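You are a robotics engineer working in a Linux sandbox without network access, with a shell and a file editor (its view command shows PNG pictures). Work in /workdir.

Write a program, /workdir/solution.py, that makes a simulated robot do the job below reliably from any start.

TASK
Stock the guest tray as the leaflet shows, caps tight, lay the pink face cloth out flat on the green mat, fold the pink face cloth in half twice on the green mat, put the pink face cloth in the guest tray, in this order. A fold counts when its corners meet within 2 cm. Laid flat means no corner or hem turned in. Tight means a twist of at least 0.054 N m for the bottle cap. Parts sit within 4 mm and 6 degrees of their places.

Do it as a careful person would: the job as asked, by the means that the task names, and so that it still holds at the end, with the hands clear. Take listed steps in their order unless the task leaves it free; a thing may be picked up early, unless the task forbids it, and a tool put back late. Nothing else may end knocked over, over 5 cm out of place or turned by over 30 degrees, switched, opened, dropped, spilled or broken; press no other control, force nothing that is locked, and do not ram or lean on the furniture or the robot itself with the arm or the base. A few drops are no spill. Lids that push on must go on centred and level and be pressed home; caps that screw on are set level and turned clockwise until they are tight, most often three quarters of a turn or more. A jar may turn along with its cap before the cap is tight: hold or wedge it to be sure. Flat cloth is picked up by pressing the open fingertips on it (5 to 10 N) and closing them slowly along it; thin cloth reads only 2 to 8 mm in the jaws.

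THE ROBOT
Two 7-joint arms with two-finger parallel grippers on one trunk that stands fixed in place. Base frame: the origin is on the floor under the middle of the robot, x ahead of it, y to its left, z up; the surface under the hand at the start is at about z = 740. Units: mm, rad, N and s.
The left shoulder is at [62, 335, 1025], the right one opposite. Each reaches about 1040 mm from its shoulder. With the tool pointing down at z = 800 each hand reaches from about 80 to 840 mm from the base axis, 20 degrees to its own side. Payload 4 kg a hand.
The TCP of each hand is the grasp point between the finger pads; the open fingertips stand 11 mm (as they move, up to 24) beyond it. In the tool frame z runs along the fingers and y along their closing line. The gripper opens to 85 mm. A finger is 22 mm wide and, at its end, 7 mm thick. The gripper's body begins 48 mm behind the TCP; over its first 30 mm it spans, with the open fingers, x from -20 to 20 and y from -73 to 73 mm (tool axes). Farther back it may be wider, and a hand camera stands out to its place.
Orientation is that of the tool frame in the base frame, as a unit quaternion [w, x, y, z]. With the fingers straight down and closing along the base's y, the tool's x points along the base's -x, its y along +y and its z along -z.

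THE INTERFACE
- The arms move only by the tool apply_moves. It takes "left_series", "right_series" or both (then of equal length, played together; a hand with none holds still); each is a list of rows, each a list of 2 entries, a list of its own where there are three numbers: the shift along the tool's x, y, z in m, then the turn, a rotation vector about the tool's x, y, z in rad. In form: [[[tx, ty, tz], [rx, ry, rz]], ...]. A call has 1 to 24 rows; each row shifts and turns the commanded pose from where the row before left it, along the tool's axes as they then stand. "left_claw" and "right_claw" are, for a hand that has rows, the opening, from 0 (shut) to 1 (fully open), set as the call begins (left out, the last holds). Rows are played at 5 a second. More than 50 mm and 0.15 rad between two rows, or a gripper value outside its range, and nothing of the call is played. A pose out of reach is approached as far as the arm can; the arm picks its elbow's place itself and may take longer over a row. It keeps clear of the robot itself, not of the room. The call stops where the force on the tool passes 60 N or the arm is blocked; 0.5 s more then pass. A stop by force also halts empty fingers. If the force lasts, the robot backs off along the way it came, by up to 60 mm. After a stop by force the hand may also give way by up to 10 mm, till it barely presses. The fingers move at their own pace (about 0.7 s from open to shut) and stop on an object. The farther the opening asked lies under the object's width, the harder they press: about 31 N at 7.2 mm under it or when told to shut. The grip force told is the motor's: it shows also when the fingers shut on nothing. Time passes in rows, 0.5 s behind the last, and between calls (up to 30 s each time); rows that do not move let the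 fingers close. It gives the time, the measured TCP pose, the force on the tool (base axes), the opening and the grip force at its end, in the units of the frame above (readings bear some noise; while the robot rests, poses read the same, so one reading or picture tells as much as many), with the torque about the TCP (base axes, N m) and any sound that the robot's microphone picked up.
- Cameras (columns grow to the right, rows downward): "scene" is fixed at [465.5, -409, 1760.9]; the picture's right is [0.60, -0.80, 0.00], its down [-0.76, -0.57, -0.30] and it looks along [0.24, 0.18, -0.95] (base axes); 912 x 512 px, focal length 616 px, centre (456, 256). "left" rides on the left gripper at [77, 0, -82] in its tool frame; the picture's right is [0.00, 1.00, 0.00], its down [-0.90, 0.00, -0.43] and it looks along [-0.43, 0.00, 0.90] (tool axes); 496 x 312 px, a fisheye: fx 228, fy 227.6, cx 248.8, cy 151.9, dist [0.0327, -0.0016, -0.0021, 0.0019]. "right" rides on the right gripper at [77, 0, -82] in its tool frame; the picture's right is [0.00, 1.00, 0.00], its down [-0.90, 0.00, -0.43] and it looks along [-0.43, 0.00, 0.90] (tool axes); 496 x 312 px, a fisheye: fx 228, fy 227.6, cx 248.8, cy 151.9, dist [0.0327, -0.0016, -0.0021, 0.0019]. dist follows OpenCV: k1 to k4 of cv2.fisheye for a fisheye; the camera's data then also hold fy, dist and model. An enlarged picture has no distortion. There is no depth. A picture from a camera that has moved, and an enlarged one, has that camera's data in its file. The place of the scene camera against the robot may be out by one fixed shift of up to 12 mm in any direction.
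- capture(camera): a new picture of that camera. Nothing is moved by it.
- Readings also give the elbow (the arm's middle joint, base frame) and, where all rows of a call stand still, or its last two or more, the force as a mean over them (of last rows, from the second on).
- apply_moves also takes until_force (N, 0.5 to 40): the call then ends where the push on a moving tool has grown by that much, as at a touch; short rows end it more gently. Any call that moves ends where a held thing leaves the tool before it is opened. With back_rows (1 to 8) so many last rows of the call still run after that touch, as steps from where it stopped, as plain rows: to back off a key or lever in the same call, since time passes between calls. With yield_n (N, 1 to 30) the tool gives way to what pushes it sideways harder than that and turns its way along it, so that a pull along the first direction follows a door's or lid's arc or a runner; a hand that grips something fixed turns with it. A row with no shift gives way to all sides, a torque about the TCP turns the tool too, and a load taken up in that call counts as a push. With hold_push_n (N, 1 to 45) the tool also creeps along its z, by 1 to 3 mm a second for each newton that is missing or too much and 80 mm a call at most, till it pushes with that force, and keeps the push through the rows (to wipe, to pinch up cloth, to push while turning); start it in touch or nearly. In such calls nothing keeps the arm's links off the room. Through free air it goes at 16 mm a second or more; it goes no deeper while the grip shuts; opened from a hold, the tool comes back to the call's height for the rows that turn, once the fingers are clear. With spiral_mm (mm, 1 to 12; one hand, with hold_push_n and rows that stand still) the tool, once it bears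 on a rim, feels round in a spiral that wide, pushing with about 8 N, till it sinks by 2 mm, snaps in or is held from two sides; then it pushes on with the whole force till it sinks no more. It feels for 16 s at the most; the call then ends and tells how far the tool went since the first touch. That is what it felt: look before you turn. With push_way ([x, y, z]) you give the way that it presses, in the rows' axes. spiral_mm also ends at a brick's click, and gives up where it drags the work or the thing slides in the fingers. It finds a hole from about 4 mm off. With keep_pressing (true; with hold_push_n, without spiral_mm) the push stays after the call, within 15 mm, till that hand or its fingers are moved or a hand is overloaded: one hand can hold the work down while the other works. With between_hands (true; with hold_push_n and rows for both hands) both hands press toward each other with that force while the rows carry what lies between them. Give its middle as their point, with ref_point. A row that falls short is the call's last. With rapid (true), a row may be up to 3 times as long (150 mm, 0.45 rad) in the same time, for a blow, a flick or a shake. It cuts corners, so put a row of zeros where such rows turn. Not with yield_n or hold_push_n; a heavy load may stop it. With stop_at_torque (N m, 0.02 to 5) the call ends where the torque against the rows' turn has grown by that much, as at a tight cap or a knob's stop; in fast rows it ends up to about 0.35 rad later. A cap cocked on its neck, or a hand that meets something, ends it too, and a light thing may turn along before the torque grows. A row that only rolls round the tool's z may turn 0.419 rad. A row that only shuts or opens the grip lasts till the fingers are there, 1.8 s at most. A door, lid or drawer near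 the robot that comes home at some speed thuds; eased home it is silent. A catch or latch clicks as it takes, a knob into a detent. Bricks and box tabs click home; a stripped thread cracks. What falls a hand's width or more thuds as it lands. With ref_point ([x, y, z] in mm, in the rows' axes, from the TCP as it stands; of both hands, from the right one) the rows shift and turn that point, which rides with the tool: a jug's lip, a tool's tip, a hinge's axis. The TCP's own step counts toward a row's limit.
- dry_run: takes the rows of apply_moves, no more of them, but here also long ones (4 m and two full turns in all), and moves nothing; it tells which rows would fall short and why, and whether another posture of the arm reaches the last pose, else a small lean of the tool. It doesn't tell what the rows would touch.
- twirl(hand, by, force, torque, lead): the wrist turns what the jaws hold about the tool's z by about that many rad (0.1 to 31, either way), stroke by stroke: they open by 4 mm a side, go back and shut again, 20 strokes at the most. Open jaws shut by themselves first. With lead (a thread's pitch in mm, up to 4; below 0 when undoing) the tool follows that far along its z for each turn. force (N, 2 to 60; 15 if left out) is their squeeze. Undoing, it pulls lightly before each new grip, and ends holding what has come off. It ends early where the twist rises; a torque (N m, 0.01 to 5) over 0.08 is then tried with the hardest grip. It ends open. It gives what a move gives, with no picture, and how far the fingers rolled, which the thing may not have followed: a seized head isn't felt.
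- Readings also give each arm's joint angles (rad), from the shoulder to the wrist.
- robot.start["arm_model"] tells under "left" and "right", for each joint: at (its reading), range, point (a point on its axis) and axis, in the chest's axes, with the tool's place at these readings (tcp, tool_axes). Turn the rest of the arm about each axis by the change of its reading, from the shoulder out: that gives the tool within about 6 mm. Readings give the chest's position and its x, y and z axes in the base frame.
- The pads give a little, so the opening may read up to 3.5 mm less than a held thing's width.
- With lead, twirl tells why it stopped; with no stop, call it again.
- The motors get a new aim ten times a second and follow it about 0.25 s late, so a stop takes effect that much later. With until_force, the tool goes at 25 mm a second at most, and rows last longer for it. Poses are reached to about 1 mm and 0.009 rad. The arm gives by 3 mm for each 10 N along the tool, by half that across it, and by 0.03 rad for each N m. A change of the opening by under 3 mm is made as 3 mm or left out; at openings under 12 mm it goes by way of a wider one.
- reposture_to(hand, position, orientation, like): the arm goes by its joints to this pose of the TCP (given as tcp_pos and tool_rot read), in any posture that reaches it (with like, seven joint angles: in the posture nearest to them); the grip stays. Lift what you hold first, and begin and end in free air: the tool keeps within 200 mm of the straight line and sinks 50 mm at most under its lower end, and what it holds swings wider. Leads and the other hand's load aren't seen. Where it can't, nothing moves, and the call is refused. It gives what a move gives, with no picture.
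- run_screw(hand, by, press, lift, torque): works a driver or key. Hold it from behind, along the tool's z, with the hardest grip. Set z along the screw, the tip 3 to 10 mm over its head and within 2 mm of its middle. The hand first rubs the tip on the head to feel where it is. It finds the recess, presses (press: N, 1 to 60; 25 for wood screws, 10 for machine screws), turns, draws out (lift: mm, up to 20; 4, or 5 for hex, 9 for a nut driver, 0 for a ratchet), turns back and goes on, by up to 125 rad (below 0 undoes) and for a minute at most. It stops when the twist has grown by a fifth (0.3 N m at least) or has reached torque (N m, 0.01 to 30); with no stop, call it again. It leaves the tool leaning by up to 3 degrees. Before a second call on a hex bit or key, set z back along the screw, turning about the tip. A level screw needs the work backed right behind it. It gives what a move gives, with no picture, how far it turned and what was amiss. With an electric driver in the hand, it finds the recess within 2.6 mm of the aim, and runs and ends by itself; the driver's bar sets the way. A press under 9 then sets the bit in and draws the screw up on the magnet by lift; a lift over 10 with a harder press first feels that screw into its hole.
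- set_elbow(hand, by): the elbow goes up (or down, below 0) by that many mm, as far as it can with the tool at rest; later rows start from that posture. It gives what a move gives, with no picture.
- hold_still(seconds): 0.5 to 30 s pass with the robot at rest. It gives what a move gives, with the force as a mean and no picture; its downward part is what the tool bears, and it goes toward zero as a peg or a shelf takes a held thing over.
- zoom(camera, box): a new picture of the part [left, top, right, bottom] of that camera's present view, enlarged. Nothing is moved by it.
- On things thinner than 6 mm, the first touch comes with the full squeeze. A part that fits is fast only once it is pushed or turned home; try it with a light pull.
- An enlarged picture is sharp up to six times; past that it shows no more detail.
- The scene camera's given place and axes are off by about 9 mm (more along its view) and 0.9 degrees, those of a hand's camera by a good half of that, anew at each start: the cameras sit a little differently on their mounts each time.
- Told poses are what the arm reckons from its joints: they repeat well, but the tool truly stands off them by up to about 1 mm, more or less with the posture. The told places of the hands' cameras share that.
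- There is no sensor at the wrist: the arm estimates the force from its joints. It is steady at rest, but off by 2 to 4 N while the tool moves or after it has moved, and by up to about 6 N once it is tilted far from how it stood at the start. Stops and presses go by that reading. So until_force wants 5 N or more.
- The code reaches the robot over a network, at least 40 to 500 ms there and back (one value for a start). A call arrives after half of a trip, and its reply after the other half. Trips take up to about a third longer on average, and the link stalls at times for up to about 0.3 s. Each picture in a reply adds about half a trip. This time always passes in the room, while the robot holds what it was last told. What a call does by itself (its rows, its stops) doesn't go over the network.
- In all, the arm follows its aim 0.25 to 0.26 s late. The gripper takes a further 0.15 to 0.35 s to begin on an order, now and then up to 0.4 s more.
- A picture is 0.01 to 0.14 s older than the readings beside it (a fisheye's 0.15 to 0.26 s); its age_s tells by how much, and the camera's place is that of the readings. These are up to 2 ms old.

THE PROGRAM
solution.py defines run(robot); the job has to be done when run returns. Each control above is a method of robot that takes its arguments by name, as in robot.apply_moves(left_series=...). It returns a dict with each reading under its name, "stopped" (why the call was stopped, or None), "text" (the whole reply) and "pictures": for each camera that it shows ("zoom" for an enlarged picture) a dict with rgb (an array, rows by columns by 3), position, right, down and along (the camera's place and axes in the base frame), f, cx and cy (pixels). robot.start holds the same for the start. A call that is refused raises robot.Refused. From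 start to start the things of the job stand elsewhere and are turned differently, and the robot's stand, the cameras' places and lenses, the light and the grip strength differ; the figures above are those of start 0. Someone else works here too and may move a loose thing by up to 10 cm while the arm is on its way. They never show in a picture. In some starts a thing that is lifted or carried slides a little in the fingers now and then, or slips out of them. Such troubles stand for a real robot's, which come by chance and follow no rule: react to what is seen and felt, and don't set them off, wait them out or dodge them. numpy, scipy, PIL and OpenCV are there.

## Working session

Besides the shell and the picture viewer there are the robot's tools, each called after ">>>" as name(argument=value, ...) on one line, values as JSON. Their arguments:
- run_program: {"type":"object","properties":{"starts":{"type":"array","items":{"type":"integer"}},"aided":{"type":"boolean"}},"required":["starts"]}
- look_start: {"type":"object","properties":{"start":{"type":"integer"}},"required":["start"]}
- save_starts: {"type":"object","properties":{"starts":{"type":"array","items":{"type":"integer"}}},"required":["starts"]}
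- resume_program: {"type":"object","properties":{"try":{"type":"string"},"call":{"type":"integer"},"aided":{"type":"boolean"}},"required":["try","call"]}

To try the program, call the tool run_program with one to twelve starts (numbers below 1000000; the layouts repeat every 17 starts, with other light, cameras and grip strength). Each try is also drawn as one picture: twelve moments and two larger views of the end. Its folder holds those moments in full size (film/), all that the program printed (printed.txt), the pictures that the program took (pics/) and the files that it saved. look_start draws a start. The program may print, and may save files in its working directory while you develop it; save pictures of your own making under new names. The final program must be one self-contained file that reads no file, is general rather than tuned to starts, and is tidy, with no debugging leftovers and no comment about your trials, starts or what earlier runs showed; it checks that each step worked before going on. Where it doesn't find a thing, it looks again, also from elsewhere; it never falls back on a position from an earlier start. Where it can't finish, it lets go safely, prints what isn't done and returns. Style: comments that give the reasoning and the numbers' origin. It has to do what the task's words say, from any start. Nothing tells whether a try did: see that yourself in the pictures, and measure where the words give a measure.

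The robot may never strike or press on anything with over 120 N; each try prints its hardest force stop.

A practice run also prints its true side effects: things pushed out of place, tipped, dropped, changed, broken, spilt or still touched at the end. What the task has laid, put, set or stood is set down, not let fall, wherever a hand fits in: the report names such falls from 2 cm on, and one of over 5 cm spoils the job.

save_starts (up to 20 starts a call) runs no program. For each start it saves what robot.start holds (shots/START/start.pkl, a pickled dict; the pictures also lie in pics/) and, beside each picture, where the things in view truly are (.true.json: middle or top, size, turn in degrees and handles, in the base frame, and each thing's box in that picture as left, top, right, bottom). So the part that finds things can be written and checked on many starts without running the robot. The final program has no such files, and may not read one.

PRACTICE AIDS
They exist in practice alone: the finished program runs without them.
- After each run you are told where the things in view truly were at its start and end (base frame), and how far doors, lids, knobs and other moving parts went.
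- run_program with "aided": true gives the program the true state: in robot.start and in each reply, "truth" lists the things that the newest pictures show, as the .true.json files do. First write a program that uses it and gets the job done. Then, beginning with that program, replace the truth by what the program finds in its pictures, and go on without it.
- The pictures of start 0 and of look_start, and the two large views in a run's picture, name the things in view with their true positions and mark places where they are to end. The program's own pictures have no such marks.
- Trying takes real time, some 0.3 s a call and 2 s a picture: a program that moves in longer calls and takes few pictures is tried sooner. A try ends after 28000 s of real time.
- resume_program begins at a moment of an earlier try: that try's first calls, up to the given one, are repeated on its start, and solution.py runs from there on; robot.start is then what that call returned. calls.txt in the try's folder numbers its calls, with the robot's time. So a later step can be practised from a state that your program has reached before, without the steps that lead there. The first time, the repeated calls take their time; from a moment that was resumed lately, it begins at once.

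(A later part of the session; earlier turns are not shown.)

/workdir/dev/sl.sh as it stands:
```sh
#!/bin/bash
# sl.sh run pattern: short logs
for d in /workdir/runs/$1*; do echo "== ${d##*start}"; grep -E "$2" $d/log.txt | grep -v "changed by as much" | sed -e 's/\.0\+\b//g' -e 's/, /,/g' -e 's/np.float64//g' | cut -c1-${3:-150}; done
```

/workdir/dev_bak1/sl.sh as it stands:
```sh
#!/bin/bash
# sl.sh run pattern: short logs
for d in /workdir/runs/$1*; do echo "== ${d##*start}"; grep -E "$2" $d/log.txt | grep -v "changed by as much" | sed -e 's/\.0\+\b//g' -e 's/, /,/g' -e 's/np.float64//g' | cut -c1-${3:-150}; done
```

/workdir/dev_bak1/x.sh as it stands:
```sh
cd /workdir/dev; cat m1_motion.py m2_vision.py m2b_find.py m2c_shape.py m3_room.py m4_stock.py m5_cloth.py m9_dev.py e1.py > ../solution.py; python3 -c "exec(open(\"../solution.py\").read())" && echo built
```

>>> run_program(starts=[231,232,233,234], aided=true)

```text
start 231: the program ran to its end; ended at 239 s after 123 calls; force stops 0; side effects: none; picture: runs/040_start231/film.png
truly, at the start (base frame, mm): guest tray middle [485.0, -407.0, 750.0], turned 104.0 degrees; little shampoo bottle middle [420.0, -338.0, 780.0], turned 104.0 degrees; little lotion bottle middle [444.0, -434.0, 780.0], turned 104.0 degrees; round soap middle [505.0, -321.0, 757.0], turned 104.0 degrees; bottle cap middle [478.0, -380.0, 753.0], turned 104.0 degrees; bottle cap middle [538.0, -414.0, 753.0], turned 104.0 degrees; pink face cloth middle [806.0, -405.0, 762.0], its own corners [[806.0, -327.0, 746.0], [753.0, -410.0, 743.0], [825.0, -544.0, 743.0], [881.0, -325.0, 744.0]], 33% lying open; green mat top [640.0, -115.0, 740.0], turned -90.0 degrees; guest tray inside top [476.0,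 -374.0, 745.0], turned 104.0 degrees; yellow t-shirt middle [624.0, 155.0, 763.0], its own corners (two of the hem, then the upper outer ends) [[535.0, 135.0, 742.0], [605.0, 76.0, 755.0], [679.0, 67.0, 751.0], [589.0, 256.0, 741.0]], the middle of its top edge [731.0, 122.0, 754.0], 24% lying open
truly, at the end (base frame, mm): guest tray middle [484.0, -435.0, 750.0], turned 103.0 degrees; little shampoo bottle middle [420.0, -365.0, 780.0], turned 103.0 degrees; little lotion bottle middle [443.0, -461.0, 780.0], turned 103.0 degrees; round soap middle [506.0, -350.0, 757.0], turned 103.0 degrees; bottle cap middle [478.0, -408.0, 753.0], turned 103.0 degrees; bottle cap middle [537.0, -443.0, 753.0], turned 103.0 degrees; pink face cloth middle [585.0, -169.0, 752.0], its own corners [[656.0, -105.0, 748.0], [660.0, -115.0, 758.0], [660.0, -128.0, 764.0], [661.0, -117.0, 743.0]], 27% lying open; green mat top [640.0, -115.0, 740.0], turned -90.0 degrees; guest tray inside top [476.0, -403.0, 745.0], turned 103.0 degrees; folded blue t-shirt middle [611.0, 394.0, 770.0], turned -89.0 degrees; folded blue t-shirt middle [607.0, 387.0, 750.0], turned -91.0 degrees; yellow t-shirt middle [624.0, 155.0, 763.0], its own corners (two of the hem, then the upper outer ends) [[535.0, 135.0, 742.0], [605.0, 76.0, 755.0], [679.0, 67.0, 751.0], [589.0, 256.0, 741.0]], the middle of its top edge [731.0, 122.0, 754.0], 24% lying open; guest tray leaflet middle [923.0, -54.0, 873.0], turned -97.0 degrees

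start 232: the program ran to its end; ended at 382 s after 176 calls; force stops 0; side effects: none; picture: runs/040_start232/film.png
truly, at the start (base frame, mm): guest tray middle [555.0, -536.0, 750.0], turned 124.0 degrees; little shampoo bottle middle [470.0, -494.0, 780.0], turned 124.0 degrees; little lotion bottle middle [526.0, -575.0, 780.0], turned 124.0 degrees; round soap middle [545.0, -449.0, 757.0], turned 124.0 degrees; bottle cap middle [539.0, -513.0, 753.0], turned 124.0 degrees; bottle cap middle [607.0, -524.0, 753.0], turned 124.0 degrees; pink face cloth middle [838.0, -513.0, 762.0], its own corners [[884.0, -456.0, 745.0], [790.0, -488.0, 743.0], [785.0, -643.0, 743.0], [941.0, -484.0, 744.0]], 33% lying open; green mat top [690.0, -215.0, 740.0], turned -90.0 degrees; guest tray inside top [536.0, -509.0, 745.0], turned 124.0 degrees; yellow t-shirt middle [674.0, 54.0, 763.0], its own corners (two of the hem, then the upper outer ends) [[585.0, 35.0, 742.0], [655.0, -24.0, 755.0], [729.0, -33.0, 751.0], [639.0, 156.0, 741.0]], the middle of its top edge [781.0, 22.0, 754.0], 24% lying open
truly, at the end (base frame, mm): guest tray middle [556.0, -538.0, 750.0], turned 102.0 degrees; little shampoo bottle middle [494.0, -465.0, 780.0], turned 102.0 degrees; little lotion bottle middle [514.0, -562.0, 780.0], turned 102.0 degrees; round soap middle [580.0, -453.0, 757.0], turned 102.0 degrees; bottle cap middle [550.0, -510.0, 753.0], turned 102.0 degrees; bottle cap middle [609.0, -547.0, 753.0], turned 102.0 degrees; pink face cloth middle [746.0, -139.0, 753.0], its own corners [[809.0, -75.0, 765.0], [806.0, -70.0, 760.0], [805.0, -66.0, 751.0], [809.0, -73.0, 743.0]], 26% lying open; green mat top [690.0, -215.0, 740.0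], turned -90.0 degrees; guest tray inside top [549.0, -505.0, 745.0], turned 102.0 degrees; yellow t-shirt middle [674.0, 54.0, 763.0], its own corners (two of the hem, then the upper outer ends) [[585.0, 35.0, 742.0], [655.0, -24.0, 755.0], [729.0, -33.0, 751.0], [639.0, 156.0, 741.0]], the middle of its top edge [781.0, 22.0, 754.0], 24% lying open; guest tray leaflet middle [943.0, -184.0, 873.0], turned -87.0 degrees; folded blue t-shirt middle [657.0, 287.0, 750.0], turned -91.0 degrees; folded blue t-shirt middle [661.0, 294.0, 770.0], turned -89.0 degrees; laundry basket middle [965.0, 255.0, 765.0], turned -90.0 degrees
time limit of development

start 233: the program ran to its end; ended at 245 s after 125 calls; force stops 0; side effects: none; picture: runs/040_start233/film.png
truly, at the start (base frame, mm): guest tray middle [495.0, -412.0, 750.0], turned 33.0 degrees; little shampoo bottle middle [540.0, -328.0, 780.0], turned 33.0 degrees; little lotion bottle middle [456.0, -382.0, 780.0], turned 33.0 degrees; round soap middle [583.0, -404.0, 757.0], turned 33.0 degrees; bottle cap middle [518.0, -396.0, 753.0], turned 33.0 degrees; bottle cap middle [505.0, -464.0, 753.0], turned 33.0 degrees; pink face cloth middle [752.0, -358.0, 761.0], its own corners [[778.0, -287.0, 745.0], [699.0, -349.0, 743.0], [731.0, -499.0, 743.0], [849.0, -303.0, 744.0]], 34% lying open; green mat top [640.0, -115.0, 740.0], turned -90.0 degrees; guest tray inside top [523.0, -393.0, 745.0], turned 33.0 degrees; yellow t-shirt middle [624.0, 154.0, 763.0], its own corners (two of the hem, then the upper outer ends) [[535.0, 135.0, 742.0], [605.0, 76.0, 755.0], [679.0, 67.0, 751.0], [589.0, 256.0, 741.0]], the middle of its top edge [731.0, 122.0, 754.0], 24% lying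 open
truly, at the end (base frame, mm): guest tray middle [496.0, -433.0, 750.0], turned 33.0 degrees; little shampoo bottle middle [542.0, -349.0, 780.0], turned 33.0 degrees; little lotion bottle middle [458.0, -402.0, 780.0], turned 33.0 degrees; round soap middle [584.0, -425.0, 757.0], turned 33.0 degrees; bottle cap middle [520.0, -418.0, 753.0], turned 33.0 degrees; bottle cap middle [506.0, -486.0, 753.0], turned 33.0 degrees; pink face cloth middle [555.0, -174.0, 753.0], its own corners [[627.0, -114.0, 748.0], [636.0, -129.0, 754.0], [631.0, -137.0, 764.0], [635.0, -129.0, 743.0]], 26% lying open; green mat top [640.0, -115.0, 740.0], turned -90.0 degrees; guest tray inside top [525.0, -415.0, 745.0], turned 33.0 degrees; folded blue t-shirt middle [611.0, 394.0, 770.0], turned -89.0 degrees; folded blue t-shirt middle [607.0, 387.0, 750.0], turned -91.0 degrees; yellow t-shirt middle [624.0, 154.0, 763.0], its own corners (two of the hem, then the upper outer ends) [[535.0, 135.0, 742.0], [605.0, 76.0, 755.0], [679.0, 67.0, 751.0], [589.0, 256.0, 741.0]], the middle of its top edge [731.0, 122.0, 754.0], 24% lying open

start 234: the program ran to its end; ended at 235 s after 124 calls; force stops 0; side effects: none; picture: runs/040_start234/film.png
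truly, at the start (base frame, mm): guest tray middle [487.0, -390.0, 750.0], turned 56.0 degrees; little shampoo bottle middle [495.0, -295.0, 780.0], turned 56.0 degrees; little lotion bottle middle [440.0, -377.0, 780.0], turned 56.0 degrees; round soap middle [565.0, -348.0, 757.0], turned 56.0 degrees; bottle cap middle [502.0, -367.0, 753.0], turned 56.0 degrees; bottle cap middle [517.0, -434.0, 753.0], turned 56.0 degrees; pink face cloth middle [771.0, -438.0, 761.0], its own corners [[801.0, -369.0, 745.0], [718.0, -425.0, 743.0], [734.0, -575.0, 743.0], [873.0, -388.0, 744.0]], 34% lying open; green mat top [640.0, -115.0, 740.0], turned -90.0 degrees; guest tray inside top [506.0, -362.0, 745.0], turned 56.0 degrees; yellow t-shirt middle [624.0, 154.0, 763.0], its own corners (two of the hem, then the upper outer ends) [[535.0, 135.0, 742.0], [605.0, 76.0, 755.0], [679.0, 67.0, 751.0], [589.0, 256.0, 741.0]], the middle of its top edge [731.0, 122.0, 754.0], 24% lying open
truly, at the end (base frame, mm): guest tray middle [488.0, -428.0, 750.0], turned 79.0 degrees; little shampoo bottle middle [459.0, -337.0, 780.0], turned 79.0 degrees; little lotion bottle middle [439.0, -435.0, 780.0], turned 79.0 degrees; round soap middle [543.0, -359.0, 757.0], turned 79.0 degrees; bottle cap middle [493.0, -400.0, 753.0], turned 79.0 degrees; bottle cap middle [533.0, -457.0, 753.0], turned 79.0 degrees; pink face cloth middle [553.0, -172.0, 752.0], its own corners [[618.0, -99.0, 747.0], [621.0, -108.0, 755.0], [618.0, -121.0, 763.0], [625.0, -113.0, 744.0]], 26% lying open; green mat top [640.0, -115.0, 740.0], turned -90.0 degrees; guest tray inside top [494.0, -395.0, 745.0], turned 79.0 degrees; folded blue t-shirt middle [611.0, 394.0, 770.0], turned -89.0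 degrees; folded blue t-shirt middle [607.0, 387.0, 750.0], turned -91.0 degrees; yellow t-shirt middle [624.0, 154.0, 763.0], its own corners (two of the hem, then the upper outer ends) [[535.0, 135.0, 742.0], [605.0, 76.0, 755.0], [679.0, 67.0, 751.0], [589.0, 256.0, 741.0]], the middle of its top edge [731.0, 122.0, 754.0], 24% lying open; guest tray leaflet middle [873.0, -18.0, 873.0], turned -93.0 degrees
```

```bash
cd /workdir; bash dev/sl.sh 040 'X|pinch|neat|stowed|^holds|^tow|lacks|MARK stage0' 130
```

```text
== 231
holds False 0.33 []
tow [867.4,-346.6] False
 pinch [('r',6,[748,148,18,-11])]
holds False 0.48 [((0.68),15,0,(0,0)),((0.03),74,180,(0,1))]
 pinch [('l',6,[745,-30,11,-6]),('r',3.9,[744,143,-1,0])]
 neat? 0 [-2.4,-0.9,-3.3,-0.1] 4.64
MARK stage0 144.20
 pinch [('l',4.8,[744,-90,7,-12]),('r',4.8,[744,90,7,12])]
 neat? 1 [-1.7,7.7,-2.8,-5.4] 5.92
X F1 L [-2,6] R [1,7] moved [-2,3] [-7,-1]
 pinch [('r',9.3,[747,-3,13,11])]
 neat? 2 [0.1,3.3,-1.4,-2.7] 4.78
X F2 [[7,-1],[5,-3],[-5,-3]] z [4,9,19,27] spread 12
 pinch [('r',12.3,[754,2,21,-17])]
 stowed? -4 [-2.4,-5.2]
 neat? 2 [0.6,1.4,-1.7,4.4] 7.34
X ST [[12,-5],[2,-1],[-11,-1]] z [3,8,18,24] spread 23
== 232
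holds False 0.32 []
tow [916.4,-492.2] False
 pinch [('r',4.7,[750,-28,28,-15])]
holds False 0.33 []
tow [759.8,-239.8] False
 pinch [('r',5.8,[743,94,0,-0])]
holds False 0.27 []
tow [711.9,-144.3] True
 pinch [('r',4.7,[748,84,-0,0])]
holds False 0.46 [((0.4),50,180,(0,0)),((0.21),10,0,(0,0)),((0.1),13,0,(0,0)),((0.07),5,0,(0,0)),((0.02),72,180,(0,1))]
 pinch [('l',5.8,[748,-76,3,-12]),('r',6.1,[747,111,-4,11])]
holds True 0.59 [((0.93),1,0,(0,0)),((0.05),46,180,(0,0)),((0.02),63,0,(0,1)),((0.03),36,0,(0,0)),((0.03),45,180,(0,0))]
tow [627.3,-93.7] False
 pinch [('r',6.1,[743,-41,0,-0])]
holds False 0.41 [((0.32),47,180,(0,0)),((0.08),2,0,(0,0)),((0.02),56,0,(0,1)),((0.02),63,0,(0,0))]
 pinch [('l',4,[745,-92,0,-12]),('r',4.7,[748,73,4,11])]
holds False 0.98 [((0.91),7,0,(0,0)),((0.5),46,0,(0,0)),((0.32),79,0,(1,0)),((0.45),45,180,(0,0)),((0.04),70,180,(0,0))]
 pinch [('l',4,[748,-83,3,-27]),('r',4,[744,89,1,12])]
 neat? 0 [-3.2,-3,-3.7,-0.7] 4.26
MARK stage0 313.80
 pinch [('l',3.6,[744,-89,7,-12]),('r',4,[744,91,6,12])]
 neat? 1 [-3.6,2.3,-3.9,-2.5] 7.50
X F1 L [-4,7] R [1,10] moved [-8,2] [-7,-2]
 pinch [('r',8.3,[745,0,12,12])]
 neat? 2 [6,2.6,-2.6,-1.9] 5.54
X F2 [[7,-4],[3,-3],[-2,0]] z [3,11,20,25] spread 10
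== 233
holds False 0.34 []
tow [828.1,-319.4] False
 pinch [('r',5.7,[746,138,11,-10])]
holds False 0.38 [((0.19),13,0,(0,0))]
 pinch [('l',4.8,[746,-25,11,-5]),('r',3.6,[747,137,-9,8])]
 neat? 0 [-0,-0.8,-4.6,1.7] 5.94
MARK stage0 146.30
 pinch [('l',4.8,[744,-93,6,-13]),('r',4.8,[745,87,7,12])]
 neat? 1 [-1.8,14,-1.2,-2.5] 9.88
X F1 L [-8,11] R [4,9] moved [-3,1] [-11,-2]
 pinch [('r',7.5,[746,-5,13,10])]
 neat? 2 [3.5,8.1,0.7,-2.2] 6.59
X F2 [[10,-7],[3,-3],[-3,-7]] z [4,9,15,25] spread 13
 pinch [('r',12.9,[752,1,17,-17])]
 stowed? -1 [-0.1,0.2]
 neat? 2 [0,1,1,7.1] 10.27
X ST [[15,-8],[0,1],[-8,-4]] z [3,8,14,24] spread 23
== 234
holds False 0.34 []
tow [851.2,-402.7] False
 pinch [('r',5.7,[747,-41,15,-13])]
holds False 0.42 [((0.11),13,0,(0,0))]
 pinch [('l',4.6,[744,-27,11,-6]),('r',4.9,[744,139,-9,8])]
 neat? 0 [-4.7,-3.8,-3.6,-2.4] 4.03
MARK stage0 136.10
 pinch [('l',6.1,[743,-89,7,-12]),('r',6.1,[744,90,7,12])]
 neat? 1 [-1.6,7.4,-2.8,-7.8] 6.49
X F1 L [-5,9] R [6,8] moved [-5,2] [-12,-4]
 pinch [('r',8.7,[747,-2,13,11])]
 neat? 2 [-1.8,4.4,-2,-4] 4.21
X F2 [[9,-5],[8,-5],[-4,-6]] z [5,9,15,25] spread 13
 pinch [('r',14.4,[750,4,14,-17])]
 stowed? -9.06 [-4.1,-3.9]
 neat? 2 [-0.4,1.8,-3.9,2.6] 10.50
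X ST [[14,-7],[5,-4],[-8,-7]] z [4,7,15,23] spread 22
```

```bash
cd /workdir; ls; wc -l dev/*.py; cat dev/x.sh; cat dev/v.sh
```

```text
dev
dev_bak1
pics
runs
shots
solution.py
start0
    88 dev/base0.py
    25 dev/e1.py
    24 dev/e_fold.py
    67 dev/e_stock1.py
    44 dev/e_stow.py
    16 dev/lib.py
   286 dev/m1_motion.py
   180 dev/m2_vision.py
   227 dev/m2b_find.py
    91 dev/m2c_shape.py
   333 dev/m3_room.py
   386 dev/m4_stock.py
   341 dev/m5_cloth.py
    28 dev/m6_run.py
    89 dev/m9_dev.py
    15 dev/mont.py
    26 dev/ortho.py
     8 dev/st.py
     1 dev/states.py
    35 dev/x_cloth.py
  2310 total
cd /workdir/dev; cat m1_motion.py m2_vision.py m2b_find.py m2c_shape.py m3_room.py m4_stock.py m5_cloth.py m6_run.py m9_dev.py states.py e1.py > ../solution.py; python3 -c "exec(open(\"../solution.py\").read())" && echo built
#!/bin/bash
cd /workdir/dev; (echo "VAR=$2"; cat $1) > e1.py; bash x.sh
```

```bash
cd /workdir; cat dev/m5_cloth.py
```

```text
# ---------------------------------------------------------------- the cloth

FULL = (2 * HALF) ** 2
# Flat, folded once and folded twice: depth and width, by how much a side may be longer, and how
# far the outline may stray from four straight sides. A layer that is off by 20 lengthens a side
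# by 10 to 20 or notches a corner by 11; a corner that is turned in leaves a dent of 10 or more.
STAGES = (((2 * HALF, 2 * HALF), 10, 7), ((HALF, 2 * HALF), 14, 11), ((HALF, HALF), 17, 11))


class Folder(Stocker):
    """Lays the cloth out, folds it and puts it in the tray."""

    def ahead(self):
        return heading(self.room.mat[0][0])

    def on_bed(self, forward, left):
        return self.room.bed + spin(self.ahead()) @ (forward, left)

    def see(self, xy, half=260.0, height=480.0, z=TABLE + 4):
        """The cloth's shape from straight above it; where it is not in view, it is sought."""
        self.park('left')
        spots = [self.room.bed, self.on_bed(80, -300), self.on_bed(-200, -150), self.on_bed(-100, 200)]
        for _ in range(8):
            view = self.look_down(xy, half, height, yaw=self.ahead())
            plan = Plan(view, xy, half, z)
            found = plan.outlines(plan.pink(), 2500)
            if found:
                shape = Shape(plan, found[0])
                if dist(shape.middle, xy) < 0.25 * half:
                    self.room.heap = shape.outline
                    show(self, shape)  #DEV
                    return shape
                xy = shape.middle
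            elif spots:
                xy, half, height = spots.pop(0), 300.0, 480.0
        raise Trouble('the pink cloth is not to be seen')

    def is_neat(self, shape, stage, ahead):
        size, longer, dent = STAGES[stage]
        if not 0.85 < shape.area / np.prod(size) < 1.25:
            return False
        box = shape.box(ahead)
        over = side_lengths(box) - np.tile(size, 2)
        log(' neat?', stage, over, shape.dents(box))  #DEV
        return over.min() > -10 and over.max() < longer and shape.dents(box) < dent

    def is_at(self, shape, stage):
        """Tells whether the cloth lies neatly on the mat at this stage."""
        beyond = max((shape.outline @ normal).max() - offset for normal, offset in self.room.mat)
        log(' beyond', beyond)  #DEV
        return beyond < (10 if stage else 3) and self.is_neat(shape, stage, self.ahead())

    def has_moved(self, shape, xy):
        """Tells whether the cloth under the right hand lies elsewhere than in the earlier picture."""
        self.arms.stay(['right'])
        plan = Plan(self.eyes.capture('right'), xy, 90.0, shape.plan.z, 2.0)
        before = cv2.fillPoly(np.zeros(plan.grey.shape, np.uint8), [plan.index(shape.outline).astype(np.int32)], 1) > 0
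        # A band of 14 round the outline is left out: the cloth's sides show in this slanted view.
        wrong = (plan.pink() & ~ndimage.binary_dilation(before, iterations=7)
                 | plan.green() & ndimage.binary_erosion(before, iterations=7))
        log(' moved?', wrong.sum() * 4, (plan.pink() & before).sum() * 4, (plan.green() & ~before).sum() * 4)  #DEV
        return wrong.sum() * plan.step ** 2 > 500

    def press_on(self, poses):
        """Lowers the open fingertips till they bear, and presses with the 7 N that cloth asks."""
        self.arms.glide({h: shifted(p, z=1) for h, p in poses.items()}, 25, until_force=12)
        self.arms.stay(poses, 3, hold_push_n=7)

    def shut(self, hands, opening, least):
        """Shuts the fingers. Tells whether each hand holds this thickness; if not, they let go again."""
        arms = self.arms
        arms.stay(hands, 2, opening=0, hold_push_n=7)
        log(' pinch', [(h[0], arms.width(h), np.round(arms.aim[h][2:]).tolist()) for h in hands])  #DEV
        if all(arms.width(hand) > least for hand in hands):
            return True
        self.let_go(hands, opening)
        return False

    def pinch(self, poses, opening, hover=45.0):
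        for hand in sorted(poses, reverse=True):
            self.travel(hand, shifted(poses[hand], z=hover), opening)
        self.press_on(poses)
        return self.shut(poses, opening, 0.8)

    def let_go(self, hands, opening=30.0, away=(0.0, 0.0)):
        arms = self.arms
        arms.stay(hands, 3, opening=opening)
        arms.glide({h: leaned(h, shifted(arms.aim[h], away, 60)) for h in hands}, 100)

    def follow(self, wishes, speed=120.0):
        """Moves the hands that hold the cloth through wished poses, as nearly as there is room."""
        steps = [self.stance(wish, 10.0) for wish in wishes]
        if max(lack for _, lack in steps) > 6: log('  lacks', [round(l) for _, l in steps])  #DEV
        self.arms.glide({h: [poses[h] for poses, _ in steps] for h in wishes[0]}, speed)

    # ---- laying it out

    def hold_for(self, first, second, inside):
        """The best way to pinch both ends of a hem: (cost, poses, the way to lay it, ...), or None.

        A pinch leaves the hem as a stub outside the fingers, and the cloth only falls flat if that
        stub leads as it is laid. So the hem is turned to the far side, or else to the near one.
        """
        normal, offset = self.room.mat[1]
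        if max(corner.spot(inside) @ normal for corner in (first, second)) > offset + 5:
            return None     # other laundry lies left of the mat and would be caught too
        options = []
        for lay, ends in ((0, {'right': (first, -45), 'left': (second, 45)}),
                          (180, {'left': (first, -45), 'right': (second, 45)})):
            across = heading(ends['left'][0].xy - ends['right'][0].xy)
            turn = wrap(across - self.ahead() - 90)
            if abs(turn) > 105:
                continue
            for flips in ((0, 0), (0, 1), (1, 0), (1, 1)):      # cameras inward or outward
                wishes = {}
                for hand, flip, side in zip(HANDS, flips, (-1, 1)):
                    corner, off = ends[hand]
                    yaw = self.ahead() + 90 * side + turn
                    yaw += np.clip(wrap(corner.inward + off - yaw), -50, 50)
                    wishes[hand] = pose(corner.spot(inside), TABLE + 4, yaw - 180 * side * flip, 12 * way(yaw))
                poses, lack = self.stance(wishes, 40.0, swivel=25.0)
                swivel = sum(abs(poses[h][3] - wishes[h][3]) for h in HANDS)
                if lack < 5 and swivel < 60:
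                    cost = lay / 4 + abs(turn) / 4 + swivel + 15 * sum(flips)
                    options.append((cost, poses, lay, flips, {h: poses[h][3] - wishes[h][3] for h in HANDS}))
                    if swivel < 15:
                        break
        return min(options, key=lambda option: option[0], default=None)

    def spread(self, poses, lay, flips, swivels):
        """Lifts the cloth by two corners, draws its hem straight and lays it out on the mat."""
        arms = self.arms
        if not self.pinch(poses, 40.0):
            return

        def pair(middle, z, turn, span, forward):
            across = self.ahead() + 90 + turn
            return {hand: pose(middle - side * span / 2 * way(across), z,
                               across - 90 + side * (90 - 180 * flip) + swivels[hand],
                               side * 15 * way(across) + forward * way(self.ahead() + lay))
                    for hand, flip, side in zip(HANDS, flips, (-1, 1))}

        def along(forward):     # a lay toward the robot starts short of the leaflet
            return self.room.bed + (forward + (60 if lay else 0)) * way(self.ahead() + lay)

        left, right = (arms.aim[hand][:2] for hand in HANDS)
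        middle, span = (left + right) / 2, dist(left, right) - 4
        turn = wrap(heading(left - right) - self.ahead() - 90)
        arms.glide({h: leaned(h, shifted(arms.aim[h], z=30)) for h in HANDS}, 80)
        # The cloth hangs 250 below the tips, and has to turn clear of the counter.
        self.follow([pair(middle + (along(-200) - middle) * share, TABLE + z, turn * (1 - turned), span, 0)
                     for share, z, turned in ((0.1, 100, 0), (0.4, 220, 0.15), (0.7, 300, 0.4), (0.9, 310, 0.7), (1, 310, 1))])
        # A hem comes taut at about 250; what gives further is a diagonal, too wide for the mat.
        out = way(self.ahead() + 90) * max(266 - span, 2) / 2
        arms.glide({'left': shifted(arms.aim['left'], out), 'right': shifted(arms.aim['right'], -out)}, 25, until_force=5)
        span = dist(arms.measured('left')[:2], arms.measured('right')[:2]) - 8
        log(' taut', span + 8, arms.width('left'), arms.width('right'))  #DEV
        self.follow([pair(along(-235), TABLE + 300, 0, span, 10)], 60)
        arms.stay(HANDS, 4)
        # The lower hem comes down first and is dragged out; the tips end 23 short of the hem they hold.
        self.follow([pair(along(forward), TABLE + z, 0, span, lean)
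                     for forward, z, lean in ((-190, 260, 10), (-60, 150, 10), (70, 35, 20), (114, 12, 20))])
        self.let_go(HANDS)

    def tow(self, spot, line, high=False):
        """Pinches the cloth's top layer and draws it across the mat. Tells whether there was room to try."""
        options = [self.stance({'right': pose(spot, TABLE + 4, yaw)}, 46.0, swivel=60.0)
                   for yaw in self.yaws('right', spot, line)]
        poses, lack = min(options, key=lambda option: option[1])
        if lack > 6:
            return False
        log('tow', spot, high)  #DEV
        if self.pinch(poses, 46.0, 70.0):
            start = self.arms.aim['right']
            # Hung by one point, the cloth is up to 390 long; it is then free of the tray and falls open.
            path = ([(start, 45), (start, 380), (self.on_bed(60, -90), 380), (self.on_bed(60, -90), 200)] if high
                    else [(start, 45), (self.on_bed(110, -130), 70)])
            path += [(self.on_bed(40, 0), 60), (self.on_bed(-50, 85), 40), (self.on_bed(-70, 100), 15)]
            self.follow([{'right': pose(xy, TABLE + z, start[3])} for xy, z in path])
            self.let_go(['right'])
        return True

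    def rearrange(self, shape, tries):
        """Tows the cloth by a likely corner, by another one after each try that did not help."""
        hems, (normal, offset) = shape.hems(), self.room.mat[1]
        corners = sorted(hems[0][1:], key=lambda corner: -corner.xy[1]) if hems else []
        corners += sorted((c for c in shape.corners() if all(c.at != other.at for other in corners)),
                          key=lambda corner: -corner.merit)
        holds = [(c.spot(20.0), c.inward + 90) for c in corners if c.xy @ normal < offset + 15]
        holds = holds[tries:] + [(shape.middle, 90.0)] + holds[:tries]
        high = tries > 1 or self.room.tray.outside(shape.outline).min() < -5
        if not any(self.tow(spot, line, high) for spot, line in holds):
            raise Trouble('the cloth is out of reach')

    def lay_flat(self, doubled):
        """Returns the flat cloth's shape. doubled tells that it may lie in two layers."""
        xy, tows = self.room.bed if self.room.heap is None else self.room.heap.mean(0), 0
        for count in range(14):
            shape = self.see(xy)
            if self.is_at(shape, 0):
                return shape
            # A pinch over the edge takes every layer; with both fingertips on the cloth, only the top one.
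            doubled = doubled and shape.area < 0.68 * FULL
            # A heap beside the mat is first towed onto it, which also frees its hems.
            hems = shape.hems()[:5] if dist(shape.middle, self.room.bed) < 170 else []
            holds = [(merit * np.exp(-hold[0] / 80), hold) for merit, first, second in hems if merit > 0.03
                     for hold in [self.hold_for(first, second, 32.0 if doubled else 15.5)] if hold]
            log('holds', doubled, shape.area / FULL, [(round(m, 2), round(h[0]), h[2], h[3]) for m, h in holds])  #DEV
            if holds and not (count % 5 == 4 and shape.area < 0.8 * FULL):
                self.spread(*max(holds, key=lambda hold: hold[0])[1][1:])
                xy, tows, doubled = self.room.bed, 0, not doubled
            else:
                self.rearrange(shape, tows)
                xy, tows, doubled = self.room.bed, tows + 1, False
        raise Trouble('the cloth does not come to lie flat')

    # ---- folding

    def take_edge(self, shape, spots, inward, layers):
        """Takes all layers at an edge of the cloth, leaving them in register. Tells whether that worked.

        spots gives each hand its point on the edge and its yaw. One fingertip goes on the mat 4
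        outside the edge, the other on top. Both would drag the cloth in closing, so the hand moves
        inward by half of each step: the top finger then stays, and the outer one does the gathering.
        """
        arms, opening = self.arms, {1: 38.0, 2: 42.0, 4: 54.0}[layers]
        thick = 4.0 * layers    # under the fingertip
        tilt = np.degrees(np.arcsin(thick / opening))
        wishes = {hand: pose(spot + inward * (opening / 2 - 4), TABLE + thick / 2, yaw, 12 * way(yaw) + tilt * inward)
                  for hand, (spot, yaw) in spots.items()}
        poses, lack = self.stance(wishes, opening, swivel=6.0)
        log('edge', layers, lack)  #DEV
        for hand in sorted(poses, reverse=True):
            self.travel(hand, shifted(poses[hand], z=45), opening)
        if self.has_moved(shape, poses['right'][:2]):
            return False
        self.press_on(poses)
        for width in np.arange(opening - 8, 13, -8):
            arms.play({h: [shifted(arms.aim[h], 4 * inward)] * 2 for h in poses}, width, hold_push_n=7)
        return self.shut(poses, opening, {1: 2.0, 2: 5.0, 4: 10.0}[layers])

    def fold_first(self, shape):
        """Takes the near hem by both corners over to the far one."""
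        arms, box = self.arms, shape.box(self.ahead())
        ends = {'left': (box[3], box[2], -1), 'right': (box[0], box[1], 1)}
        across = unit(box[3] - box[0])
        inward = perp(-across)
        if not self.take_edge(shape, {hand: (near + 16 * side * across, heading(side * across))
                                      for hand, (near, _, side) in ends.items()}, inward, 1):
            return
        first = {hand: arms.aim[hand].copy() for hand in HANDS}
        arms.glide({h: shifted(p, 8 * inward, 25) for h, p in first.items()}, 60)
        # The gathered hem falls out 30 ahead of the tips; they part by 4 to keep it taut. It is laid 6 to
        # the left: in the second fold this layer lies inside, and comes out 15 longer than the outer one.
        travel = {hand: far - near - (30 + side + (first[hand][:2] - near) @ inward) * inward + (6 - 2 * side) * across
                  for hand, (near, far, side) in ends.items()}
        self.follow([{h: pose(p[:2] + share * travel[h], TABLE + z, p[3], p[4:]) for h, p in first.items()}
                     for share, z in ((0.18, 70), (0.5, 100), (0.81, 65), (0.96, 27), (1, 13))])
        self.let_go(HANDS)

    def fold_second(self, shape):
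        """Takes the right end by its middle over to the left one."""
        arms, box = self.arms, shape.box(self.ahead())
        edge, goal = (0.47 * box[0] + 0.53 * box[1]), (0.47 * box[3] + 0.53 * box[2])
        inward = perp(unit(box[1] - box[0]))
        if not self.take_edge(shape, {'right': (edge, heading(inward) - 90)}, inward, 2):
            return
        first = arms.aim['right'].copy()
        travel = goal - edge - (41 + (first[:2] - edge) @ inward) * inward + 1 * perp(inward)
        turn = wrap(heading(box[2] - box[3]) - heading(box[1] - box[0]))
        tilt = first[4:] @ inward
        self.follow([{'right': pose(first[:2] + share * travel, TABLE + z, first[3] + share * turn,
                                    first[4:] - share * (25 + tilt) * inward)}
                     for share, z in ((0.03, 30), (0.18, 80), (0.48, 105), (0.8, 78), (0.96, 50), (1, 35))])
        log(' tips', arms.aim['right'], arms.width('right'))  #DEV
        self.let_go(['right'], 34.0, 20 * inward)

    def stow(self, shape):
        """Takes the folded cloth by its open side, which keeps the corners together, and lays it in the tray."""
        arms, tray, box = self.arms, self.room.tray, shape.box(self.ahead())
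        along = unit(box[2] - box[3])
        inward = -perp(along)
        if not self.take_edge(shape, {'right': ((box[2] + box[3]) / 2 + 14 * along, heading(along))}, inward, 4):
            return
        first = arms.aim['right'].copy()
        aside, options = (first[:2] - shape.middle) @ along, []
        for lead in tray.yaw + np.arange(0, 360, 90):
            # The cloth hangs 120 below the tips; laid down, its middle is 38 behind them.
            yaw = heading(along) + wrap(lead - heading(-inward))
            wishes = [{'right': pose(tray.at(INSIDE) + aside * way(yaw) + forward * way(lead), FLOOR + z, yaw, 10 * way(yaw) + lean * way(lead))}
                      for forward, z, lean in ((-90, 190, 0), (-90, 145, 0), (-48, 80, 0), (8, 30, 0), (37, 19, 0))]
            poses, lack = self.stance(wishes[-1], 50.0)
            cost = 10 * (lack + self.stance(wishes[1], 15.0)[1]) + dist(poses['right'][4:], wishes[-1]['right'][4:])
            # Led away from the wells, the cloth would hang against the bottles.
            options.append((cost + abs(yaw) / 30 + 40 * (lead == tray.yaw), lead, wishes))
        _, lead, wishes = min(options, key=lambda option: option[0])
        log('stow', [round(o[0]) for o in options], lead - tray.yaw)  #DEV
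        self.follow([{'right': pose(first[:2] + forward * inward, TABLE + z, first[3], first[4:])}
                     for forward, z in ((10, 45), (70, 155), (70, 195))] + wishes[:1])
        arms.stay(['right'], 3)
        self.follow(wishes[1:], 100)
        self.let_go(['right'], 50.0, 5 * way(lead))
        self.lead = lead  #DEV

    def is_stowed(self, shape):
        tray = self.room.tray
        over = (np.abs(tray.local(shape.outline) - INSIDE) - INSIDE_HALF).max()
        log(' stowed?', over, tray.local(shape.middle) - INSIDE)  #DEV
        return over < 4 and self.is_neat(shape, 2, tray.yaw)

    def do_cloth(self):
        """Lays the cloth flat, folds it twice and stows it, going back as far as each look asks."""
        stage, doubled = None, False
        for _ in range(12):
            if stage is None:
                self.overview()
                self.make_room(self.fits_folding)
                self.unwind()
                mark(self, 'flat')  #DEV
                shape, stage, doubled = self.lay_flat(doubled), 0, True
            self.done = 2 + min(stage, 2) // 2
            mark(self, f'stage{stage}', shape)  #DEV
            if stage == 0:
                self.fold_first(shape)
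                shape = self.see(self.on_bed(70, 0), 200.0, 400.0, TABLE + 8)
            elif stage == 1:
                self.fold_second(shape)
                shape = self.see(self.on_bed(70, 70), 180.0, 360.0, TABLE + 12)
            else:
                self.overview()
                self.restore_tray()
                mark(self, 'stow', shape)  #DEV
                self.stow(shape)
                shape = self.see(self.room.tray.at(INSIDE), 180.0, 360.0, FLOOR + 12)
                if self.is_stowed(shape):
                    return
                shape = self.see(shape.middle, 180.0, 360.0, TABLE + 12)
            stage = next((s for s in (stage + 1, stage) if s < 3 and self.is_at(shape, s)), None)
        raise Trouble('the cloth does not stay neat')
```

```bash
cd /workdir; cat dev/m6_run.py; cat dev/m9_dev.py; cat dev/e_fold.py
```

```text
# ---------------------------------------------------------------- the job

STEPS = ('stocking the tray', 'laying the cloth flat', 'folding the cloth', 'putting the cloth in the tray')


def let_go_safely(worker):
    """Lowers whatever a hand still holds till it bears, opens, and lifts the hand clear."""
    arms = worker.arms
    for hand in HANDS:
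        arms.resync(hand)
        if arms.now[hand + '_grip_force'] > 5 and arms.width(hand) > 0.5:
            arms.go(hand, shifted(arms.aim[hand], z=TABLE + 10 - arms.aim[hand][2]), 25, until_force=6)
        arms.stay([hand], 3, opening=arms.width(hand) + 12)
        arms.go(hand, leaned(hand, shifted(arms.aim[hand], z=max(Worker.OVER + 40 - arms.aim[hand][2], 0))), 100)


def run(robot):
    worker = Folder(robot)
    try:
        worker.survey()
        worker.stock()
        worker.do_cloth()
        print('Done.')
    except (Trouble, robot.Refused) as trouble:
        print(f'Not done: {", ".join(STEPS[worker.done:])}; {trouble}.')
        let_go_safely(worker)

# ---------------------------------------------------------------- development only
import time
T0 = time.time(); LIMIT = [1000]
def log(*a):
    def f(x):
        if isinstance(x, np.ndarray): return str(np.round(x, 1).tolist())
        if isinstance(x, float): return f'{x:.2f}'
        return str(x)
    open('log.txt', 'a').write(' '.join(f(x) for x in a) + '\n')
def trace(s, name, args):
    r = s.now
    if r['clock'] > LIMIT[0]: LIMIT[0] = 1e9; raise Trouble('time limit of development')
    extra = [l[:170] for l in r['text'].split('\n') if not l.startswith(('left_', 'right_', 'chest', 'clock', 'left joints', 'right joints', 'stops so far', 'hardest press'))]
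    hs = [h for h in HANDS if h + '_series' in args or args.get('hand') == h] or ['right']
    opt = {k: v for k, v in args.items() if 'series' not in k and 'claw' not in k and k != 'hand'}
    for h in hs:
        open('trace.txt', 'a').write(f"[{time.time()-T0:.0f}/{r['clock']}] {name[:5]} {h[0]} {np.round(s.measured(h),1).tolist()} F {r[h+'_force']} Tz {r[h+'_torque'][2]} w {r[h+'_gripper_width']} {r[h+'_grip_force']} E {np.round(r[h+'_elbow']).astype(int).tolist()} {opt or ''} {extra if extra and h==hs[0] else ''}\n")
    if extra: log('  !', r['clock'], extra)
def truth(r, name):
    return [t for t in r.get('truth', []) if t['name'] == name]
_sc = []
def peek(robot, p=(630, -115, 760), half=220, tag=''):
    if not _sc: _sc.append(robot.start.get('pictures', {}).get('scene') or robot.capture(camera='scene')['pictures']['scene'])
    c = _sc[0]
    d = np.array(p, float) - c['position']; z = d @ c['along']
    u = c['cx'] + c['f'] * (d @ c['right']) / z; v = c['cy'] + c['f'] * (d @ c['down']) / z; k = c['f'] * half / z
    r = robot.zoom(camera='scene', box=[int(max(0, u - k)), int(max(0, v - k * .8)), int(min(912, u + k)), int(min(512, v + k * .8))])
    for t in truth(r, 'pink face cloth'):
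        log('cloth', tag, t['own_corners'], t['top_z'], t['lies_open'])
        return np.array(t['own_corners'])
TRUTH = {}
CLOTH = []
def note_truth(r):
    TRUTH.clear()
    for t in r.get('truth', []): TRUTH.setdefault(t['name'], []).append(t)
    for t in truth(r, 'pink face cloth') if CLOTH else []: log('  true', t['own_corners'], t['top_z'], t['lies_open'])
_n = [0]
def draw(plan, tag, lines=(), dots=(), text=''):
    k = max(1, int(round(480 / plan.rgb.shape[0])))
    im = np.clip(plan.rgb * (130 / max(30, plan.grey[plan.seen].mean() if plan.seen.any() else 30)), 0, 255).astype(np.uint8)
    im = cv2.resize(im, None, fx=k, fy=k)
    px = lambda p: np.round((plan.index(p) + .5) * k - .5).astype(np.int32)
    cols = [(0, 255, 255), (255, 255, 0), (255, 0, 0), (0, 0, 255)]
    for i, l in enumerate(lines): cv2.polylines(im, [px(np.array(l))], True, cols[i % 4], 1)
    for i, ds in enumerate(dots):
        for d in ds: cv2.circle(im, tuple(px(d[:2]).tolist()), 4 + 2 * i, cols[(i + 1) % 4], 1)
    im = np.ascontiguousarray(im.transpose(1, 0, 2)[::-1, ::-1])
    _n[0] += 1
    cv2.putText(im, f'{_n[0]} {tag} {text}', (3, 26), 0, .45, (255, 255, 255), 1)
    cv2.imwrite(f'v{_n[0]:03d}_{tag}.png', im[..., ::-1])
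def true_corners():
    return np.array(TRUTH['pink face cloth'][0]['own_corners']) if 'pink face cloth' in TRUTH else np.zeros((4, 3))
def keep(shape, tag='k'):
    import pickle
    pickle.dump((dict(shape.plan.view.picture), shape.plan.view.place, shape.plan.view.axes, shape.plan.origin, shape.plan.rgb.shape, shape.plan.z, true_corners()), open(f'{tag}{_n[0]:03d}.pkl', 'wb'))
def spy(w):
    if 'truth' not in w.arms.now and 'truth' not in w.arms.robot.start: return np.zeros((4, 3))
    if not _sc: _sc.append(w.arms.robot.capture(camera='scene')['pictures']['scene'])
    c = _sc[0]
    d = np.array((*w.room.bed, 760), float) - c['position']; z = d @ c['along']
    u = c['cx'] + c['f'] * (d @ c['right']) / z; v = c['cy'] + c['f'] * (d @ c['down']) / z; k = c['f'] * 230 / z
    note_truth(w.arms.robot.zoom(camera='scene', box=[int(max(0, u - k)), int(max(0, v - k * .9)), int(min(912, u + k)), int(min(512, v + k * .9))]))
    return true_corners()
def show(w, shape):
    c = true_corners()
    hems = shape.hems()
    draw(shape.plan, 'cloth', [shape.outline] + [[a.xy, b.xy] for _, a, b in hems[:1]], [[k.xy for k in shape.corners()], c], ' '.join(f'{h[0]:.2f}' for h in hems[:4])); keep(shape)
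    if c.any():
        c = c[np.argsort(c[:, 2])]; d = np.linalg.norm(c[:, None, :2] - c[:, :2], axis=2)
        log('C', w.arms.now['clock'], np.round(c[0]), np.round(c[1:] - c[0]), 'spread', d.max())
def mark(w, tag, shape=None):
    import pickle
    log('MARK', tag, w.arms.now['clock'])
    a = w.arms
    st = dict(room={k: (('T', v.middle, v.yaw) if isinstance(v, Tray) else v) for k, v in w.room.__dict__.items()}, fix=w.eyes.fix, aim=a.aim, adrift=a.adrift, wall=a.wall, topped=a.topped,
              seated=w.seated, capped=w.capped, home=w.tray_home and (w.tray_home.middle, w.tray_home.yaw), clock=a.now['clock'], outline=shape and shape.outline[::3], z=shape and shape.plan.z)
    if st['room']['heap'] is not None: st['room']['heap'] = st['room']['heap'][::4]
    pickle.dump(st, open(f"mark_{tag}_{a.now['clock']:.0f}.pkl", 'wb'))
def revive(robot):
    import pickle, base64, types
    sts = pickle.loads(base64.b64decode(STATES))
    st = min(sts, key=lambda s: abs(s['clock'] - robot.start['clock']) + dist(tcp(s['aim']['right']), robot.start['right_tcp_pos']))
    w = Folder(robot); a = w.arms
    w.room.__dict__.update({k: (Tray(v[1], v[2]) if isinstance(v, tuple) and isinstance(v[0], str) else v) for k, v in st['room'].items()})
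    w.eyes.fix, a.aim, a.adrift, a.wall, a.topped, w.seated, w.capped = (st[k] for k in ('fix', 'aim', 'adrift', 'wall', 'topped', 'seated', 'capped'))
    w.tray_home = st['home'] and Tray(*st['home'])
    log('revived', st['clock'], robot.start['clock'])
    return w, (None if st['outline'] is None else Shape(types.SimpleNamespace(z=st['z']), st['outline']))
def rel(tag, lead):
    c = true_corners()[ORDER]; F = np.column_stack([way(lead), way(lead - 90)])
    d = np.linalg.norm(c[:, None, :2] - c[:, :2], axis=2)
    log('X', tag, np.round((c[1:, :2] - c[0, :2]) @ F).astype(int).tolist(), 'z', (c[:, 2] - 740).astype(int).tolist(), 'spread', round(d.max()))
def run(robot):
    global ORDER
    LIMIT[0] = 380
    w=Folder(robot); w.survey()
    try:
        w.overview(); w.make_room(w.fits_folding)
        shape=w.lay_flat(False); box=shape.box(w.ahead()); c0=true_corners()[:,:2]
        mark(w,'stage0',shape)
        ORDER=[int(np.argmin(np.linalg.norm(c0-box[i],axis=1))) for i in (2,3,0,1)]
        w.fold_first(shape); shape=w.see(w.on_bed(70,0),200,400,TABLE+8); w.is_at(shape,1)
        c=true_corners()[ORDER][:,:2]; c0=c0[ORDER]
        log('X F1 L',c[1]-c[0],'R',c[2]-c[3],'moved',c[0]-c0[0],c[3]-c0[3])
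        mark(w,'stage1',shape)
        w.fold_second(shape); shape=w.see(w.on_bed(70,70),180,360,TABLE+12); w.is_at(shape,2); rel('F2',90)
        mark(w,'stage2',shape)
        fake=Tray(w.on_bed(-60,-60),180); fake.middle=fake.middle-(fake.at(INSIDE)-fake.middle); w.room.tray=fake
        w.room.rim_gaps=lambda p,o: np.ones(1)
        global FLOOR; FLOOR=TABLE
        w.lead=0; w.stow(shape); shape=w.see(fake.at(INSIDE),180,360,TABLE+12); w.is_stowed(shape); rel('ST',w.lead)
    except Trouble as e: print(e)
```

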